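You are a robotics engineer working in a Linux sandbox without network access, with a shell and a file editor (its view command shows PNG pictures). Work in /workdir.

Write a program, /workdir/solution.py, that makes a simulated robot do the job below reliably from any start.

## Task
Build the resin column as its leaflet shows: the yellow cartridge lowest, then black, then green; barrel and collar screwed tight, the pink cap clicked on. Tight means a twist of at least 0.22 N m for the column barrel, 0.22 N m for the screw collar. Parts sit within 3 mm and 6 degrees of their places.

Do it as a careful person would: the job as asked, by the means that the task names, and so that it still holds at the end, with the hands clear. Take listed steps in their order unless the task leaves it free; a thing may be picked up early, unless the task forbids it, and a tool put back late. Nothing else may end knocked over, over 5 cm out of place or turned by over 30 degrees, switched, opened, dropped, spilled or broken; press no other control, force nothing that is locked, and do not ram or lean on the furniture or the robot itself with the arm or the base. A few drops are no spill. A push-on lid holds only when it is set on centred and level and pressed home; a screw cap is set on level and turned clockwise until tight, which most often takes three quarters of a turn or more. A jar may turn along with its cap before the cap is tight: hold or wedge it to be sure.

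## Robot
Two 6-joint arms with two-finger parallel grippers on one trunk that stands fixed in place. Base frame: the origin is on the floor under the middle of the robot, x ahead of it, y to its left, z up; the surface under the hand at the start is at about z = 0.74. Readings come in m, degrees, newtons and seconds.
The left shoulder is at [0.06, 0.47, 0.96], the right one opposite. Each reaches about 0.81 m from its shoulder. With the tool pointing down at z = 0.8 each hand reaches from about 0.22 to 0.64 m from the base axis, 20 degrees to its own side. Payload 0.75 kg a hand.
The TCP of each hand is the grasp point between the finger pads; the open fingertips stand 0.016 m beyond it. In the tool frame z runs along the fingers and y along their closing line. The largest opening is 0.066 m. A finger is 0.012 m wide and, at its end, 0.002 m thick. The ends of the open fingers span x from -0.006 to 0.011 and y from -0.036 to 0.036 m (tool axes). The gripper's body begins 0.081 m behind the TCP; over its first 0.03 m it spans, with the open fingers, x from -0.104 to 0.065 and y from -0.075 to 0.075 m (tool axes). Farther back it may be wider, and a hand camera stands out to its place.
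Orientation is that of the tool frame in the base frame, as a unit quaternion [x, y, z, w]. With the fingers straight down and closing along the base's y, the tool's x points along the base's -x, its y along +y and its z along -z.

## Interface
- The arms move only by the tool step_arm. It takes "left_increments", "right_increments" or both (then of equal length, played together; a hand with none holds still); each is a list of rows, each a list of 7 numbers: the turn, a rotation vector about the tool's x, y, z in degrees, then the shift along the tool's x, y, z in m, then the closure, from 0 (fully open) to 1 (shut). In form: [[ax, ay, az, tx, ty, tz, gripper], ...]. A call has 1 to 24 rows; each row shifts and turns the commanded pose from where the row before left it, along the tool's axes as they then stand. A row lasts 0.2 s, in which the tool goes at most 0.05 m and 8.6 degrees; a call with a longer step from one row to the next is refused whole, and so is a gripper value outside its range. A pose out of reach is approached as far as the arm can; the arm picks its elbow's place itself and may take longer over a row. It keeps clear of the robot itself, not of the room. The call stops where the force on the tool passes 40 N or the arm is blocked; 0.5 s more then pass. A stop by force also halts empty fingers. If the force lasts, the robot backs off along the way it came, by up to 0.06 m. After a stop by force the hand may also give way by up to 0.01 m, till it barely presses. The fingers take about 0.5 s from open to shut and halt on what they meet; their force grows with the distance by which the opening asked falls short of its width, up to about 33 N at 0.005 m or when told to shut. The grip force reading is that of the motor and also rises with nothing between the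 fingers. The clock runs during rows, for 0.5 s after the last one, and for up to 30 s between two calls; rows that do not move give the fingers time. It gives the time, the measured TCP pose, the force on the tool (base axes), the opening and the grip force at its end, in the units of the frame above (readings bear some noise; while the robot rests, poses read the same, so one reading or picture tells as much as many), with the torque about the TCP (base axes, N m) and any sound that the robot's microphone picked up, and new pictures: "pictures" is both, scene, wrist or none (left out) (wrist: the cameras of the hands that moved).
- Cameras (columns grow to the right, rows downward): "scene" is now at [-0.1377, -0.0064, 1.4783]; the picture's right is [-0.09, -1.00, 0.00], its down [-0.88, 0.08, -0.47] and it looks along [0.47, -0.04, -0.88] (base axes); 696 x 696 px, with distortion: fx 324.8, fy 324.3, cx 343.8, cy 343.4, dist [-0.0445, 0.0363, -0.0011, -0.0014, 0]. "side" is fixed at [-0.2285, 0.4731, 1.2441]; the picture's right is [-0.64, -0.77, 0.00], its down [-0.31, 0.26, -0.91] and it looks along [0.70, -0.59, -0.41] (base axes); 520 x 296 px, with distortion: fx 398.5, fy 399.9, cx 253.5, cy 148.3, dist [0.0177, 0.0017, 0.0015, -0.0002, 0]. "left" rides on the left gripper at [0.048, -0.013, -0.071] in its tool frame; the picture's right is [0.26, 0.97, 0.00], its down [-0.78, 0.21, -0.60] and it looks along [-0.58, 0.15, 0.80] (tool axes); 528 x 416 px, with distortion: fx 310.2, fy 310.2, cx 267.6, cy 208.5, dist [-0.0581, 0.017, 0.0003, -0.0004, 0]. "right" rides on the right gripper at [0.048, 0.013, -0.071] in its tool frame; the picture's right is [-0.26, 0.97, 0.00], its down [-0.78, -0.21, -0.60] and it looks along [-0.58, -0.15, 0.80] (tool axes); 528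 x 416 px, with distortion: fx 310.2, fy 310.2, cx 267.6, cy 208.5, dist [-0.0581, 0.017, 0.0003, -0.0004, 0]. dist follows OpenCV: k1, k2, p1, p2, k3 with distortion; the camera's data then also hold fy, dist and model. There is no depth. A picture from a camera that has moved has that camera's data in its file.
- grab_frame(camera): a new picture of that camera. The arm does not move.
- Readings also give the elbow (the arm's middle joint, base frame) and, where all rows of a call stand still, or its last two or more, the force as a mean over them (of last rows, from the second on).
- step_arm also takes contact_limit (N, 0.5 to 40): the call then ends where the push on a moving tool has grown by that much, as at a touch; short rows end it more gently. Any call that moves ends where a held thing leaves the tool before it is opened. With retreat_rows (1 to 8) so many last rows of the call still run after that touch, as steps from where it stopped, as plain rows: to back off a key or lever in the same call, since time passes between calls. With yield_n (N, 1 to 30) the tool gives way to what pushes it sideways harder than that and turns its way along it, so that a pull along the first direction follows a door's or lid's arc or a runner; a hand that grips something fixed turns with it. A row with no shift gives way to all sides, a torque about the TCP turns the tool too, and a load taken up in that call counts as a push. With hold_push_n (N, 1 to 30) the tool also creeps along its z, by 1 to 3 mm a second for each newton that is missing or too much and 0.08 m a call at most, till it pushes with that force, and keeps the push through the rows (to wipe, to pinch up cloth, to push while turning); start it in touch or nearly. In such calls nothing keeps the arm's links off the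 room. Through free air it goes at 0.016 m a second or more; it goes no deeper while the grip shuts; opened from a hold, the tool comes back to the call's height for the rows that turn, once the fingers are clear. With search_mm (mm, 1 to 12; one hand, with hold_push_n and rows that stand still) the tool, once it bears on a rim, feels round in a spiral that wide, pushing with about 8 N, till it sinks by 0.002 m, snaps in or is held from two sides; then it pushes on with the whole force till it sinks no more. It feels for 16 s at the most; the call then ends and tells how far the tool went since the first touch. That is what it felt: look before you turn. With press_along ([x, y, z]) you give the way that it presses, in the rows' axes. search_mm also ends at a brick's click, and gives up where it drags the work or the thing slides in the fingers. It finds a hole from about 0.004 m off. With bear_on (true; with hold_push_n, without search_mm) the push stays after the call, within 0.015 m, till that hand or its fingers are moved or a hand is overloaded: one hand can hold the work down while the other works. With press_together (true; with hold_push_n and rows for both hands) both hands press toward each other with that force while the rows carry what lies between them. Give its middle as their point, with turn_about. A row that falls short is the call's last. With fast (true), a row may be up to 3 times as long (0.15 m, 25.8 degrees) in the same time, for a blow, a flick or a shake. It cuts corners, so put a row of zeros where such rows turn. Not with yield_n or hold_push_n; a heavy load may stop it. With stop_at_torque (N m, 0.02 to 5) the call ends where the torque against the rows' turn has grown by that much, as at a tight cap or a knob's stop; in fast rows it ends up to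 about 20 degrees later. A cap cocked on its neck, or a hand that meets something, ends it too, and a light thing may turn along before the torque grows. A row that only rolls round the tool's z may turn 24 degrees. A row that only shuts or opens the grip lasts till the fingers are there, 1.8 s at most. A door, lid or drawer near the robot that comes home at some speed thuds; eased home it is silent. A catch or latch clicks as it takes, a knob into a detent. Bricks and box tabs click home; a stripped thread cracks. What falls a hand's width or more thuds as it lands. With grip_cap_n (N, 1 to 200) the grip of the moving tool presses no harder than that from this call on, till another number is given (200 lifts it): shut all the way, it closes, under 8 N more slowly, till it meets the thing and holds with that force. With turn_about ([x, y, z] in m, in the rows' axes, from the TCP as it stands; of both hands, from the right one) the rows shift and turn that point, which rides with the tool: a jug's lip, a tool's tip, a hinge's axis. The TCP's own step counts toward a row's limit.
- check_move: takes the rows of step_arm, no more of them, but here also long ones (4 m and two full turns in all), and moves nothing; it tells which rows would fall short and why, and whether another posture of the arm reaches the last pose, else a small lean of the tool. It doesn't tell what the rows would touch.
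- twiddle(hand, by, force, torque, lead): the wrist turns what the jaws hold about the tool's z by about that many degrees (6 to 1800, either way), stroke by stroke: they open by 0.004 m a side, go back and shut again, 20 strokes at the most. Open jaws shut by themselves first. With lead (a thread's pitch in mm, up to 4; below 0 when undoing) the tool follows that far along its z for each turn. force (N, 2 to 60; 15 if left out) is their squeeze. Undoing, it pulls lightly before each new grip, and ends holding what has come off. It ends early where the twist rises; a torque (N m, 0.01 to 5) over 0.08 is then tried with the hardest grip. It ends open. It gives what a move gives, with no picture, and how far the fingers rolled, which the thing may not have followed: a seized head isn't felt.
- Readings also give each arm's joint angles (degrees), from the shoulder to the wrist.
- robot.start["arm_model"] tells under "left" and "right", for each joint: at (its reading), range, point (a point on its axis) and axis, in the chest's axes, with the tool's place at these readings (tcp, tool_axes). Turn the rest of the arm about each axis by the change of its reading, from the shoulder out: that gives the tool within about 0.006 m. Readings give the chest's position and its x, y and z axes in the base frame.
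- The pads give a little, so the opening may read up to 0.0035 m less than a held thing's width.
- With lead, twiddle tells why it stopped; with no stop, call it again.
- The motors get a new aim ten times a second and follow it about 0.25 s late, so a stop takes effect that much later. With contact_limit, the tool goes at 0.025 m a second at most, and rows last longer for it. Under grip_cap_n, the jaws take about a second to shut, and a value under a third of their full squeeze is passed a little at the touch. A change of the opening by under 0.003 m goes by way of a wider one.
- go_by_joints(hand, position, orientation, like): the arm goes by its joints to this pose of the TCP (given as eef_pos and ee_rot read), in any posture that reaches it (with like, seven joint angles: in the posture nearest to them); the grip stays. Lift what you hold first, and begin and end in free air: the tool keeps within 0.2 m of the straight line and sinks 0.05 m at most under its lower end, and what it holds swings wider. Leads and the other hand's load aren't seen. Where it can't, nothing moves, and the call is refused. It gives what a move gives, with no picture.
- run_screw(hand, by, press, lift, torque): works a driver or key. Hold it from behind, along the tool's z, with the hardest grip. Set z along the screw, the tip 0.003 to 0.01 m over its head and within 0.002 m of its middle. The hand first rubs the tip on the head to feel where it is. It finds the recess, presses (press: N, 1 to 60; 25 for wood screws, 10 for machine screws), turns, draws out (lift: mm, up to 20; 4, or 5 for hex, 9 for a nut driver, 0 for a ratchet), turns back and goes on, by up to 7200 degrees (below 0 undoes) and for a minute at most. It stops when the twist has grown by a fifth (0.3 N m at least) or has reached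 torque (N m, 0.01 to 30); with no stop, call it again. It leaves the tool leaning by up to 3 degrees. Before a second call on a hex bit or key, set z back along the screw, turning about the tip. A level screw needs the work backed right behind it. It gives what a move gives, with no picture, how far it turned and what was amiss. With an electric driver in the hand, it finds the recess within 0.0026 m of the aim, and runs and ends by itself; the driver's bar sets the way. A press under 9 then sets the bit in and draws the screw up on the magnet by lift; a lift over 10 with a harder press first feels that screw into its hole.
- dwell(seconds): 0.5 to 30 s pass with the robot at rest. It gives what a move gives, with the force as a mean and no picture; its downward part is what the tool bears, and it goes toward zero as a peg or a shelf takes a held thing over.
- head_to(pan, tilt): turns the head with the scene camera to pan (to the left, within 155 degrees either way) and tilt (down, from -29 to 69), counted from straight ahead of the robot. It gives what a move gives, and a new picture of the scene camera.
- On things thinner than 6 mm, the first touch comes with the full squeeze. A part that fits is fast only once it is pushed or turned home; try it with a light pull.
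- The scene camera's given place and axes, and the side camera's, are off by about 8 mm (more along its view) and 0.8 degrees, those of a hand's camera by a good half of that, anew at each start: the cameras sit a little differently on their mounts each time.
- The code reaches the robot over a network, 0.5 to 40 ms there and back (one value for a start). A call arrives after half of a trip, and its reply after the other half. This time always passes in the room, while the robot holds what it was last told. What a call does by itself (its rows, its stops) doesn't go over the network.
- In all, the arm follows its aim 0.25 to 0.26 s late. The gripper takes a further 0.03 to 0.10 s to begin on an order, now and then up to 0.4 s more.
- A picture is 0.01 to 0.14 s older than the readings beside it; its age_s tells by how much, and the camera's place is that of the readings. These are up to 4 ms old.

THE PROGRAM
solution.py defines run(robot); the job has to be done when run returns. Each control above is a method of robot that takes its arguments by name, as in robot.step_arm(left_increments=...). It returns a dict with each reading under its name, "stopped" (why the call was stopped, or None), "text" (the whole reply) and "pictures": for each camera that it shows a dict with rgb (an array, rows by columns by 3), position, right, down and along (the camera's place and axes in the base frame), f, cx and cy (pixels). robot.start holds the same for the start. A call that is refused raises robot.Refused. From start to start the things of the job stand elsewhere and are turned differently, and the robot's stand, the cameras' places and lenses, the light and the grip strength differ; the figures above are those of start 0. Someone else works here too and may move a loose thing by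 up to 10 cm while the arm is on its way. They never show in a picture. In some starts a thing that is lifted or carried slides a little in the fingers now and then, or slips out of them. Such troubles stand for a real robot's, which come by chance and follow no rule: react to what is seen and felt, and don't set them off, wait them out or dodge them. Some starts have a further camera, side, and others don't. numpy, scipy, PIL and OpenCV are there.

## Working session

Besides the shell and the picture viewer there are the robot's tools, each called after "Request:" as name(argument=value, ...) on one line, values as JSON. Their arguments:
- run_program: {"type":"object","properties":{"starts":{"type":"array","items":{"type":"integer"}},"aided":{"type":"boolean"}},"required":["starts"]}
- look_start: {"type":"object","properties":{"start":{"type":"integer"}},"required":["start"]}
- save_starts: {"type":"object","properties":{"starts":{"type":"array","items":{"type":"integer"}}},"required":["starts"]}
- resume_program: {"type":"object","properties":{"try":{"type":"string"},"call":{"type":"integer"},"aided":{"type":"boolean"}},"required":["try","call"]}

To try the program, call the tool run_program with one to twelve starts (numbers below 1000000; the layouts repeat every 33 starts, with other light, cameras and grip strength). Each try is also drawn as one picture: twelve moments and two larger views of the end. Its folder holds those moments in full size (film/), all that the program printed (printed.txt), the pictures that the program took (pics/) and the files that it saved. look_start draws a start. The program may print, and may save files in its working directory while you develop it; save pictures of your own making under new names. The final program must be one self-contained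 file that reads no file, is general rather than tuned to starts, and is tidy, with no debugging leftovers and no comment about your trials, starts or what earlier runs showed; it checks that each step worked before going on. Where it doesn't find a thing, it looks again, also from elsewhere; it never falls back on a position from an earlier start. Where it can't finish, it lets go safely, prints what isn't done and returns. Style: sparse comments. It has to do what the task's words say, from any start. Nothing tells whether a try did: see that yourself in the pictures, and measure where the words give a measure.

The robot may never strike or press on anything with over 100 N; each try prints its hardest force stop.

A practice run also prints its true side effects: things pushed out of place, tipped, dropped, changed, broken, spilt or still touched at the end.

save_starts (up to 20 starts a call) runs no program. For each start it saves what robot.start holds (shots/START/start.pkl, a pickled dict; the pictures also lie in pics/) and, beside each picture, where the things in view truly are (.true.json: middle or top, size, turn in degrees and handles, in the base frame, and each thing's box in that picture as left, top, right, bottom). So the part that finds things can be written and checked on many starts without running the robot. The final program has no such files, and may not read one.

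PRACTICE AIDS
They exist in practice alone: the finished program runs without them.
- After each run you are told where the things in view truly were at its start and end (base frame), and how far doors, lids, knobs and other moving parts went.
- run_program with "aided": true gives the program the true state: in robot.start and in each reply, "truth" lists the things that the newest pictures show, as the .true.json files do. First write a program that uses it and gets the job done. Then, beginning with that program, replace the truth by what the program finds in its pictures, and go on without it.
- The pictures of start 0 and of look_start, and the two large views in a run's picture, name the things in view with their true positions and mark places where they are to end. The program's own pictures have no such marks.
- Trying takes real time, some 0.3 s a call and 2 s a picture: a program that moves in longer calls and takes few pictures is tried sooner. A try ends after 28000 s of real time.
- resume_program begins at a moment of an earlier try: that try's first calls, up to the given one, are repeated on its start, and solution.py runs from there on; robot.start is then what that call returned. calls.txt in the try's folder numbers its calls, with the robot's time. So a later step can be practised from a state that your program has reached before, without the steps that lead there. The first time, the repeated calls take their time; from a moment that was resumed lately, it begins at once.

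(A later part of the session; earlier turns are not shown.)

```bash
cd /workdir && cat src/d_arm.py src/e_calib.py src/f_plan.py
```

```text
MOUNT = {'left': [48, -13, -71, -31.2, -23.96, 72.36], 'right': [48, 13, -71, -25.68, -33.37, 100.8]}
JOINT_LOW, JOINT_HIGH = np.array([-170, -85, 10, -165, -100, -168]), np.array([170, 80, 150, 165, 118, 168])
MAX_STRETCH = 594
FRICTION = np.array([.13, .8, .33, .15, .17, .12])  # degrees by which a sliding joint trails its aim
STIFFNESS = np.array([92, 265, 227, 70, 165, 9.3])  # N m a radian
FULL_OPENING = 66.


class Setback(Exception):
    """A step went wrong and may be tried again."""


class Missing(Exception):
    """The job cannot go on."""


def sag(q):
    forearm = np.cos(np.radians(q[1] + q[2] - 90))
    hand = np.cos(np.radians(q[1] + q[2] - 90 + q[4] * np.cos(np.radians(q[3]))))
    return np.array([0, .43 * np.sin(np.radians(q[1])) + .8 * forearm + .2 * hand,
                     .42 * forearm + .3 * hand, 0, .15 * hand, 0])


class Arm:
    """One arm. q are its joints as read; the true tool and camera follow from the calibrated offsets."""

    def __init__(self, robot, name):
        self.robot, self.name, self.side = robot, name, np.sign(SHOULDER[name][1])
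        self.errors = np.zeros(12)
        self.held = self.grasp = self.grey = None
        self.closure, self.latched = 0., False
        self.take(robot.start)

    @property
    def mount(self):
        return step(MOUNT[self.name]) @ step(self.errors[6:])

    @property
    def pose(self):
        return self.true(self.q)

    @property
    def gripping(self):
        return -4.5 < self.opening - self.held.width < (10 if self.held.stubby else 3.5)

    def true(self, q):
        return forward(self.name, q + self.errors[:6])

    def joints(self, T):
        return inverse(self.name, T) - self.errors[:6]

    def take(self, reply):
        self.reply = reply
        axes = Rotation.from_quat(reply[self.name + '_ee_rot']).as_matrix()
        self.q = inverse(self.name, frame(1000 * np.array(reply[self.name + '_eef_pos']), axes))
        self.opening = 1000 * reply[self.name + '_opening']
        self.roll_torque = axes[:, 2] @ reply[self.name + '_wrist_torque']
        for sound in re.findall(r'\b(snap|click|pop)\b', reply['text']):
            self.latched = sound != 'pop'

    def anchor(self):
        """Gives the arm an absolute aim, so that the steps that follow can be counted from it."""
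        T, self.target = forward(self.name, self.q - sag(self.q)), self.q
        position, quaternion = (T[:3, 3] / 1000).round(4), Rotation.from_matrix(T[:3, :3]).as_quat().round(3)
        self.aim = frame(1000 * position, Rotation.from_quat(quaternion).as_matrix())
        self.take(self.robot.go_by_joints(hand=self.name, position=position.tolist(), orientation=quaternion.tolist(),
                                          like=self.reply[self.name + '_joint angles']))

    def jacobian(self, q, point):
        """Motion of a point of the tool frame (mm) and of the tool's axes (degrees) for a degree of each joint."""
        T = self.true(q)
        moved = [self.true(q + d) for d in np.eye(6) / 100]
        return 100 * np.array([np.r_[put(B, point) - put(T, point), T[:3, :3] @ unstep(inv(T) @ B)[3:]] for B in moved]).T

    def strain(self, q, point, push, twist=0):
        """Joint leads that press a point down with push (N) and twist it clockwise (N m)."""
        J = self.jacobian(q, point)
        return -np.degrees((np.degrees(J[2]) / 1000 * push + J[5] * twist) / STIFFNESS)

    def send(self, rows, look=False, **options):
        for i in range(0, len(rows), 24):
            pictures = 'wrist' if look and i + 24 >= len(rows) else 'none'
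            batch = [row + [self.closure] for row in rows[i:i + 24]]
            self.take(self.robot.step_arm(**{self.name + '_increments': batch}, pictures=pictures, **options))
            if self.reply['stopped']:
                why = self.reply['stopped']
                self.anchor()
                raise Setback(why)
        return Picture(self.reply['pictures'][self.name], self) if look else None

    def play(self, targets, look=False, **options):
        """Aims the joints at each target in turn, with the sag allowed for; may return a picture."""
        rows, self.target = [], targets[-1]
        for q in targets:
            B = forward(self.name, q - sag(q))
            for left in range(int(max(span(self.aim, B) / [48, 8.3])) + 1, 0, -1):
                x = unstep(inv(self.aim) @ blend(self.aim, B, 1 / left))
                turn, shift = x[3:].round(2), (x[:3] / 1000).round(4)  # the robot's own resolution
                rows.append([*turn.tolist(), *shift.tolist()])
                self.aim = self.aim @ step(np.r_[1000 * shift, turn])
        return self.send(rows, look, **options)

    def follow(self, poses, look=False, push=0, **options):
        """Goes through the poses, one a row, leading each joint by its friction."""
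        path = np.array([self.q] + [self.joints(T) for T in poses])
        lead, targets = np.zeros(6), []
        for q, change in zip(path[1:], np.diff(path, axis=0)):
            lead = np.where(abs(change) > .02, np.sign(change) * FRICTION, lead)
            extra = self.strain(q, [0, 0, TIP], push) if push else 0
            targets += [q - change + .8 * lead + extra] * (not targets) + [q + lead + extra]
        return self.play(targets + targets[-1:] + [path[-1]], look, **options)

    def go(self, *waypoints, speed=120, look=False, **options):
        poses, A = [], self.pose
        for B in waypoints:
            n = int(max(*span(A, B) * [1, 4], 4 * abs(self.joints(A) - self.joints(B))[5]) / speed * 5) + 2
            poses += self.way(A, B, [s * (.5 + s * (1.5 - s)) for s in np.arange(1, n + 1) / n])
            A = B
        picture = self.follow(poses, look, **options)
        if (span(self.pose, poses[-1]) > [25, 12]).any():
            self.anchor()
            raise Setback('the %s arm falls short' % self.name)
        return picture

    def way(self, A, B, shares):
        """Poses on the straight line from A to B, turning the way round that the wrist can."""
        a, b = self.joints(A), self.joints(B)
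        return [self.within(frame(blend(A, B, s)[:3, 3], self.true(a + s * (b - a))[:3, :3])) for s in shares]

    def within(self, T):
        """T, or a pose near it that the arm can take."""
        w = T[:3, 3] - HAND * T[:3, 2] - SHOULDER[self.name]
        excess = np.linalg.norm(w) - MAX_STRETCH - 4
        q = self.joints(frame(-max(excess, 0) * unit(w * [1, 1, 0])) @ T)
        return self.true(q.clip(JOINT_LOW - 1, JOINT_HIGH + 1))

    def settle(self, point, goal, level=.5, height=.8, tries=10):
        """Nudges the big joints till a point of the tool frame is at the goal."""
        trim = np.zeros(3)
        for attempt in range(tries):
            miss = goal - put(self.pose, point)
            if np.hypot(miss[0], miss[1]) < level * (1 + attempt / tries) and abs(miss[2]) < height:
                return True
            J = self.jacobian(self.q, point)[:3, :3]
            turn = np.linalg.solve(J, miss)
            needed = np.linalg.norm(J * turn / [[level], [level], [height]], axis=0) > .6
            trim = .7 * trim + .3 * turn * needed * (attempt > 0)
            lead = (np.sign(turn) * FRICTION[:3] + trim + turn.clip(-.4, .4) * [.4, .5, 0]) * needed
            target = np.r_[self.q[:3] + turn, self.target[3:]]
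            self.play([target + np.r_[lead, 0, 0, 0]] * 2 + [target])
        return False

    def wait(self, rows=1, look=False, **options):
        return self.send([[0.] * 6] * rows, look, **options)

    def spread(self, opening=FULL_OPENING):
        """Sets the opening that the fingers take during the next rows."""
        self.closure = float(np.clip(1 - opening / FULL_OPENING, 0, 1))

    def open(self, opening=FULL_OPENING, look=False):
        self.spread(opening)
        return self.wait(2, look)

    def shut(self, force, look=False):
        self.closure = 1.
        return self.wait(2, look, grip_cap_n=force)

    def let_go(self):
        part, self.held = self.held, None
        part.pose, part.sure = self.pose @ self.grasp, False
        self.open(part.opening)
        self.go(self.within(frame(35 * UP) @ self.pose), speed=70)
        self.spread()


ERROR_SPREAD = np.array([1, .7, .7, 2, 1, 1.5, 3, 3, 7, .5, .5, .5])
VIEW_NOISE = np.diag([.15, .15, .15, .08, .08, .08]) ** 2


class Calibration:
    """Joint offsets, camera mounts and the foot's pose, from all sightings of the foot and the fingers."""

    def __init__(self, arms, foot):
        self.arms, self.guess = arms, foot
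        self.place = np.zeros(4)
        self.sightings = []

    @property
    def foot(self):
        return self.guess @ step([*self.place[:3], 0, 0, self.place[3]])

    def expected(self, arm, q):
        return inv(arm.mount) if q is None else inv(arm.true(q) @ arm.mount) @ self.foot

    def count(self, arm, fingers=False):
        return sum(by is arm and (q is None) == fingers for by, q, *_ in self.sightings)

    def add(self, picture, shape, reach):
        """Adds a sighting of the foot or of the fingers, looking for them within reach pixels."""
        q = None if isinstance(shape, Fingers) else picture.q
        depths, bands = ((-14, 0, 14), (24, 12, 6, 3, 2)) if q is None else ((0,), (10, 5, 3, 2))
        guesses = [picture.shift(shape, frame(z * UP) @ self.expected(picture.arm, q), reach) for z in depths]
        agreement, C = best(fit(shape, [picture], C, [4, 4, 4, 1.5, 1.5, 1.5], bands, camera=np.eye(4)) for C in guesses)
        H, g, edges = picture.evidence(shape, C, 2)
        if agreement > .5 and edges.sum() > 30:
            soften = np.linalg.inv(np.eye(6) + H @ VIEW_NOISE)
            self.sightings.append((picture.arm, q, C, soften @ H, soften @ g))
            while (surprise := self.solve()).max() > 120:
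                del self.sightings[surprise.argmax()]

    def solve(self):
        """Fits all unknowns; tells for each sighting how badly it disagrees."""
        def assign(x):
            self.place = x[24:]
            for i, arm in enumerate(self.arms):
                arm.errors = x[12 * i:12 * i + 12]

        def misfits(x):
            assign(x)
            return np.array([unstep(inv(C) @ self.expected(arm, q)) for arm, q, C, _, _ in self.sightings])

        x = np.concatenate([arm.errors for arm in self.arms] + [self.place])
        stiffness = 1 / np.r_[ERROR_SPREAD, ERROR_SPREAD, 20, 20, 8, 3] ** 2
        for _ in range(2):
            now = misfits(x)
            slopes = np.stack([(misfits(x + d) - now) * 100 for d in np.eye(len(x)) / 100], -1)
            H, g = np.diag(stiffness), -stiffness * x
            for (_, _, _, h, b), J, e in zip(self.sightings, slopes, now):
                H, g = H + J.T @ h @ J, g + J.T @ (b - h @ e)
            x = x + np.linalg.solve(H, g)
        return np.array([e @ h @ e for (_, _, _, h, _), e in zip(self.sightings, misfits(x))] + [0])


# Where each part is pinched: height on the part, its width there, depth behind the fingertips, force.
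GRIPS = {
    'large frit': (2.3, 40, .5, 12), 'seal ring': (1.8, 40, .5, 12), 'small frit': (2.3, 32, .5, 12),
    'yellow cartridge': (23, 32, 3.5, 15), 'black cartridge': (23, 32, 3.5, 15), 'green cartridge': (23, 32, 3.5, 15),
    'column barrel': (101, 40, 3.5, 20), 'column head': (25, 13, 3.5, 15),
    'screw collar': (12, 50, 3.5, 20), 'luer cap': (10, 13, 2.5, 15),
}
COLOURS = {
    'large frit': 'cream', 'seal ring': 'red', 'column barrel': 'clear', 'yellow cartridge': 'yellow',
    'black cartridge': 'black', 'green cartridge': 'green', 'small frit': 'cream', 'column head': 'white',
    'screw collar': 'blue', 'luer cap': 'pink',
}
# Height of each part's underside in the finished column, over the foot's underside.
SEATS = {
    'large frit': 46, 'seal ring': 50, 'column barrel': 53, 'yellow cartridge': 53, 'black cartridge': 83,
    'green cartridge': 113, 'small frit': 143, 'column head': 149, 'screw collar': 146.5, 'luer cap': 183,
}
# Height of the underside as the part meets what it goes into or over; the barrel's top for the others.
MOUTHS = {'large frit': RIM, 'seal ring': RIM, 'column barrel': RIM, 'screw collar': 162, 'luer cap': 191}
BARREL_TOP = 159
PITCH, RUN_DOWN = 2, 745  # of the threads: mm a turn, and the degrees that bring a part down on its seat
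CHASSIS_FRONT, CHASSIS_TOP = 198, 835

Move = namedtuple('Move', 'cost arm tilt azimuth spot turn sweep')
NO_MOVE = Move(np.inf, *[None] * 6)


class Part:
    def __init__(self, name):
        self.name, self.shape, self.seat = name, SHAPES[name], SEATS[name]
        self.height, self.width, self.depth, self.force = GRIPS[name]
        self.mouth = MOUTHS.get(name, BARREL_TOP)
        self.paint = COLOURS[name]
        self.thin, self.stubby = self.shape.height < 6, abs(self.shape.height - self.width) < 4
        self.screwed = name in ('column barrel', 'screw collar')
        self.outer = self.screwed or name == 'column head'
        self.pose = None
        self.sure = self.delivered = self.fitted = self.fast = False
        self.turned, self.lost, self.failed_grasps = 0, 0, []

    @property
    def centre(self):
        return put(self.pose, self.shape.middle)

    @property
    def leaning(self):
        return 5 < tilt_of(self.pose) % 90 < 85

    @property
    def opening(self):
        return min(self.width + 16, FULL_OPENING)

    def doubt(self, arm, T):
        """A cost on grasps like those that have failed."""
        return 60 * sum(by is arm and (span(A, T) < 20).all() for by, A in self.failed_grasps)

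    def level(self, more=0):
        """The height of a screwed part's underside after so many more degrees."""
        return self.seat + max(0, RUN_DOWN - self.turned - more) / 360 * PITCH

    def hold(self, azimuth, tilt):
        """The tool's pose in the part's frame."""
        pinch = [3.3 + 3.9 * np.clip(tilt / 20, -1, 1) * self.thin, 0, TIP - self.depth]
        return frame([0, 0, self.height], lean(azimuth, tilt)) @ frame(-np.array(pinch))


def allowed(q):
    return (q > JOINT_LOW).all() and (q < JOINT_HIGH).all() and abs(q[4]) > 12


def finger_corners(opening):
    return [[x, side * opening / 2, TIP] for x in (-.5, 7.2) for side in (-1, 1)]


@lru_cache
def hand_spheres(opening):
    balls = []
    for side in (-1, 1):
        for d in (1, 5, 11, 20, 32, 46, 62, 80):
            r = .9 + .168 * min(d, 60)
            y = side * (opening / 2 + .097 * d + r)
            balls += [[x, y, TIP - d, r] for x in np.linspace(r - 1.65 - .354 * min(d, 60), 8.18 + .202 * d - r, 3)]
    balls += [[x, y, -102, 22] for x in (-14, 14) for y in (-56, -28, 0, 28, 56)]
    balls += [[x, y, z, 25] for x in (-50, -80) for y in (-9, 9) for z in (-106, -132)]
    balls += [[-96, y, -89, 11] for y in (-20, 0, 20)]
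    balls += [[48, y, -73, 19] for y in (-13, 13)] + [[0, 0, z, 40] for z in (-140, -170, -200)]
    return np.array(balls, float)


class Room:
    """What the hands have to keep clear of."""

    def __init__(self, parts, foot=None):
        self.parts = parts
        self.foot = self.board = foot
        self.rails = np.zeros((0, 3))

    @property
    def axis(self):
        return frame(self.foot[:3, 3])

    def floor(self, points, margin=0):
        """The height of the table, the board or the foot's plate under the points."""
        board = (abs(put(inv(self.board), points)[..., :2] + [30, 0]) - [135, 270]).max(-1) < margin
        plate = abs(put(inv(self.foot), points)[..., :2]).max(-1) - PLATE < margin
        return self.board[2, 3] + np.where(plate, PLATE_TOP, -BOARD * ~board)

    def off_axis(self, point):
        return np.linalg.norm((point - self.foot[:3, 3])[..., :2], axis=-1)

    def flat(self, T, radius):
        return np.ptp(self.floor(put(T, circle(radius, 0, 12)[0]))) == 0

    def move_foot(self, T):
        self.foot = frame([*T[:2, 3], self.board[2, 3]], rot([0, 0, unstep(T)[5]]))
        for part in self.parts:
            if part.fitted:
                part.pose = self.axis @ upright(part.seat)

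    def posts(self, ignore=()):
        """Upright cylinders round everything: x, y, radius, top."""
        x, y, z = self.foot[:3, 3]
        posts = [[x, y, 25, z + RIM], [*put(self.foot, [-35, 0, 0])[:2], 12, z + 36]]
        for part in self.parts:
            if part.pose is not None and part not in ignore:
                points = put(part.pose, part.shape.rims)
                reach = np.hypot(*(points[:, :2] - part.centre[:2]).T).max()
                posts.append([*part.centre[:2], reach, points[:, 2].max()])
        return np.array(posts)

    def clearance(self, arm, T, balls, posts, strays=()):
        """Gaps from the hand at T to posts and chassis, to the table (strays may be anywhere) and to the leaflet."""
        q = arm.joints(T)
        elbow = SHOULDER[arm.name] + UPPER * (rot([0, 0, q[0]]) @ rot([0, q[1], 0]))[:, 2]
        forearm = np.linspace(T[:3, 3] - HAND * T[:3, 2], elbow, 8)
        points = np.r_[put(T, balls[:, :3]), forearm]
        radii = np.r_[balls[:, 3], np.full(8, 36)]
        aside = np.linalg.norm(points[:, None, :2] - posts[:, :2], axis=2) - posts[:, 2]
        above = points[:, 2:] - posts[:, 3]
        gaps = np.where((aside > 0) & (above > 0), np.hypot(aside, above), np.maximum(aside, above))
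        chassis = np.maximum(points[:, 0] - CHASSIS_FRONT, points[:, 2] - CHASSIS_TOP)
        x, y, z = (points - self.board[:3, 3]).T
        off_plate = self.off_axis(points) + radii > 65
        on_rails = (np.linalg.norm(points[:, None, :2] - self.rails[:, :2], axis=2) < self.rails[:, 2] + 10).any(1)
        clutter = np.max([45 * (abs(y) > 285), 10 * (on_rails & (radii > 10)),
                          max([part.shape.height for part in strays] + [0]) * off_plate], 0)
        table = points[:, 2] - self.floor(points, radii + 1) - clutter
        leaflet = 125 + .4 * z - x
        return [(gap - radii).min() for gap in (np.minimum(gaps.min(1), chassis), table, leaflet)]

    def cost(self, arm, T, opening, posts, lifts=(0, 25)):
        """How awkward it is to work at T; infinite where it cannot be done."""
        raised = [frame(lift * UP) @ T for lift in lifts]
        far = max(stretch(arm.name, A) for A in raised)
        q = arm.joints(T)
        if far > MAX_STRETCH or not allowed(q):
            return np.inf
        balls = hand_spheres(opening)
        things, table, leaflet = np.min([self.clearance(arm, A, balls, posts) for A in raised], 0)
        if things < 3 or table < .3:
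            return np.inf
        return (max(0, far - 570) + 2 * max(0, 15 - things) + 1.5 * max(0, -leaflet) + max(0, 35 - abs(q[4]))
                + .1 * abs(q[5]) + .1 * abs(q[3]))

    def roomy(self, arm, T):
        """Whether the arm can take what it holds to T."""
        gaps = self.clearance(arm, T, hand_spheres(arm.held.width), self.posts([arm.held]))
        return stretch(arm.name, T) < MAX_STRETCH + 4 and allowed(arm.joints(T)) and min(gaps[:2]) > -1

    def route(self, arm, B):
        """Waypoints to B: up, across at the lowest height that is clear, and down."""
        A, balls = arm.pose, hand_spheres(FULL_OPENING)
        if arm.held:
            balls = np.r_[balls, np.pad(put(arm.grasp, arm.held.shape.rims), ((0, 0), (0, 1)))]
        posts = self.posts([arm.held])
        loose = [part for part in self.parts if not (part.fitted or part.turned or part is arm.held)]
        for z in np.arange(max(A[2, 3], B[2, 3]), 1150, 15):
            ends = [arm.within(frame((z - T[2, 3]) * UP) @ T) for T in (A, B)]
            n = int(np.linalg.norm(unstep(inv(A) @ B) * [1, 1, 1, 2, 2, 2]) / 15) + 2
            path = arm.way(*ends, np.linspace(0, 1, n))
            gaps = np.array([self.clearance(arm, T, balls, posts, loose)[:2] for T in path])
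            if (gaps.min(0) >= np.minimum(12, gaps[[0, -1]].min(0) - .5)).all() and gaps.min() > 2:
                break
        return [T for T, end in zip(ends, (A, B)) if abs(T[2, 3] - end[2, 3]) > 1] + [B]


class Planner:
    """Chooses the arm and the grasp, and a spot to set a part down where it can't be fitted in one go."""

    def __init__(self, arms, room):
        self.arms, self.room = arms, room

    def grasp(self, arm, part, pose, tilt, posts):
        """The cheapest azimuth for holding the part at this pose: (cost, azimuth)."""
        options = [(np.inf, 0)]
        for azimuth in range(-180, 180, 15):
            T = pose @ part.hold(azimuth, tilt)
            if T[2, 2] < -.5 and abs(T[2, 1]) < .4:
                cost = self.room.cost(arm, T, part.opening, posts) + 60 * abs(T[2, 1]) + part.doubt(arm, T)
                options.append((cost, azimuth))
        return min(options)

    def fitting(self, arm, part, tilt, posts):
        """The cheapest way to bring the part to the column: (cost, azimuth, degrees to turn from there)."""
        turns = bearing(arm.name, self.room.foot[:3, 3]) + np.arange(60, -61, -10)
        mouth = self.room.axis @ upright(part.mouth)
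        costs = [self.room.cost(arm, mouth @ part.hold(turn, tilt), part.opening, posts, (5, 15)) for turn in turns]
        steps = range(4, 12) if part.screwed else [0]
        return min((max(costs[i:i + n + 1]) + (400 / n if n else 0) + .3 * tilt + 2 * max(0, tilt - 30), turns[i], 10 * n)
                   for n in steps for i in range(len(turns) - n))

    def direct(self, part, pose, posts, endings):
        moves = []
        for (arm, tilt), (cost, turn, sweep) in endings.items():
            if cost < np.inf:
                more, azimuth = self.grasp(arm, part, pose, tilt, posts)
                moves.append(Move(cost + more, arm, tilt, azimuth, None, turn, sweep))
        return min(moves, key=lambda move: move.cost, default=NO_MOVE)

    def spots(self, posts, count=4):
        """A few free places on the board, the handiest first."""
        grid = put(self.room.board, [[x, y, 0] for x in range(-135, 70, 15) for y in range(-225, 226, 15)])
        taken = np.array([*posts[:, :3], *self.room.rails, [*self.room.foot[:2, 3], 72]])
        free = (np.linalg.norm(grid[:, None, :2] - taken[:, :2], axis=2) - taken[:, 2]).min(1)
        far = np.max([np.linalg.norm(grid - shoulder, axis=1) for shoulder in SHOULDER.values()], 0)
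        chosen = []
        for i in np.argsort(far - 5 * np.minimum(free, 55)):
            if free[i] > 32 and len(chosen) < count and all(np.linalg.norm(grid[i] - spot) > 50 for spot in chosen):
                chosen.append(grid[i])
        return chosen

    def relays(self, part, posts, endings, lying):
        tilts = [side * t for side in (1, -1) for t in (range(45, 140, 15) if lying else range(10, 56, 5))]
        picks = {(arm, t): self.grasp(arm, part, part.pose, t, posts) for arm in self.arms for t in tilts}
        for spot in self.spots(posts):
            for yaw in range(0, 360, 45) if lying else [0]:
                pose = frame(spot)
                if lying:
                    pose = frame(spot + part.shape.radius * UP, rot([0, 0, yaw]) @ rot([0, 90, 0]))
                    pose = pose @ frame(-part.shape.middle)
                    onward = min(self.grasp(arm, part, pose, t, posts)[0] for arm in self.arms for t in (-45, 45))
                else:
                    onward = self.direct(part, pose, posts, endings).cost
                for (arm, tilt), (cost, azimuth) in picks.items():
                    if cost + onward < np.inf:
                        more, turn = self.grasp(arm, part, pose, tilt, posts)
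                        yield Move(cost + more + onward + 45, arm, tilt, azimuth, pose, turn, 0)

    def firm_grip(self, arm, part):
        """The azimuth and tilt for the last twist: steep, so that the wrist's roll gives it and feels it."""
        posts, straight = self.room.posts([part]), bearing(arm.name, self.room.foot[:3, 3])
        seat = self.room.axis @ upright(part.seat)
        return min(product(straight + np.arange(-30, 31, 10), range(0, 50, 5)), key=lambda grip: (
            self.room.cost(arm, seat @ part.hold(*grip), part.opening, posts, (6,))
            + 4 * grip[1] + .5 * abs(grip[0] - straight)))

    def any_pinch(self, part):
        """The arm and tool pose for just getting hold of the part: across it or, if it is stubby, end to end."""
        posts, axis, stubby, options = self.room.posts([part]), part.pose[:3, 2], part.stubby, []
        for arm, azimuth, tilt, cant in product(self.arms, range(-180, 180, 8), range(-45, 51, 5), (-12, 0, 12)):
            R = lean(azimuth, tilt) @ rot([cant, 0, 0])
            askew = np.degrees(np.arcsin(min(1, abs(R[:, 1] @ axis))))
            ends = stubby and askew > 45
            askew = 90 - askew if ends else askew
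            point = part.centre if stubby else put(part.pose, part.height * UP)
            point = point + part.width / 3 * UP * stubby * (ends or abs(axis[2]) > .8)
            T = frame(point, R) @ frame([-3.3 - 3 * np.clip(tilt / 20, -1, 1), 0, 1.5 - TIP])
            if askew < 22 + 10 * stubby:
                cost = self.room.cost(arm, T, part.opening - 2, posts) + 2 * askew + abs(cant) + part.doubt(arm, T)
                options.append((cost, arm, T))
        cost, arm, T = min(options, key=lambda option: option[0])
        return (arm, T) if cost < np.inf else None

    def plan(self, part, tall=False, aside=False):
        """The next move for the part. Tall: as if it were its turn; aside: to a spot in any case."""
        parts = self.room.parts
        posts = self.room.posts(parts[:parts.index(part) + 1] if tall else [part])
        endings = {(arm, t): self.fitting(arm, part, t, posts) for arm in self.arms for t in range(10, 46, 5)}
        if tall:
            posts = np.r_[posts, [[*self.room.foot[:2, 3], 25, self.room.foot[2, 3] + part.mouth]]]
        best = NO_MOVE if aside else self.direct(part, part.pose, posts, endings)
        for lying in (False, True):
            if best.cost > (1e6 if lying else 90):
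                best = min([best, *self.relays(part, posts, endings, lying)], key=lambda move: move.cost)
        return best if best.cost < np.inf else None
```

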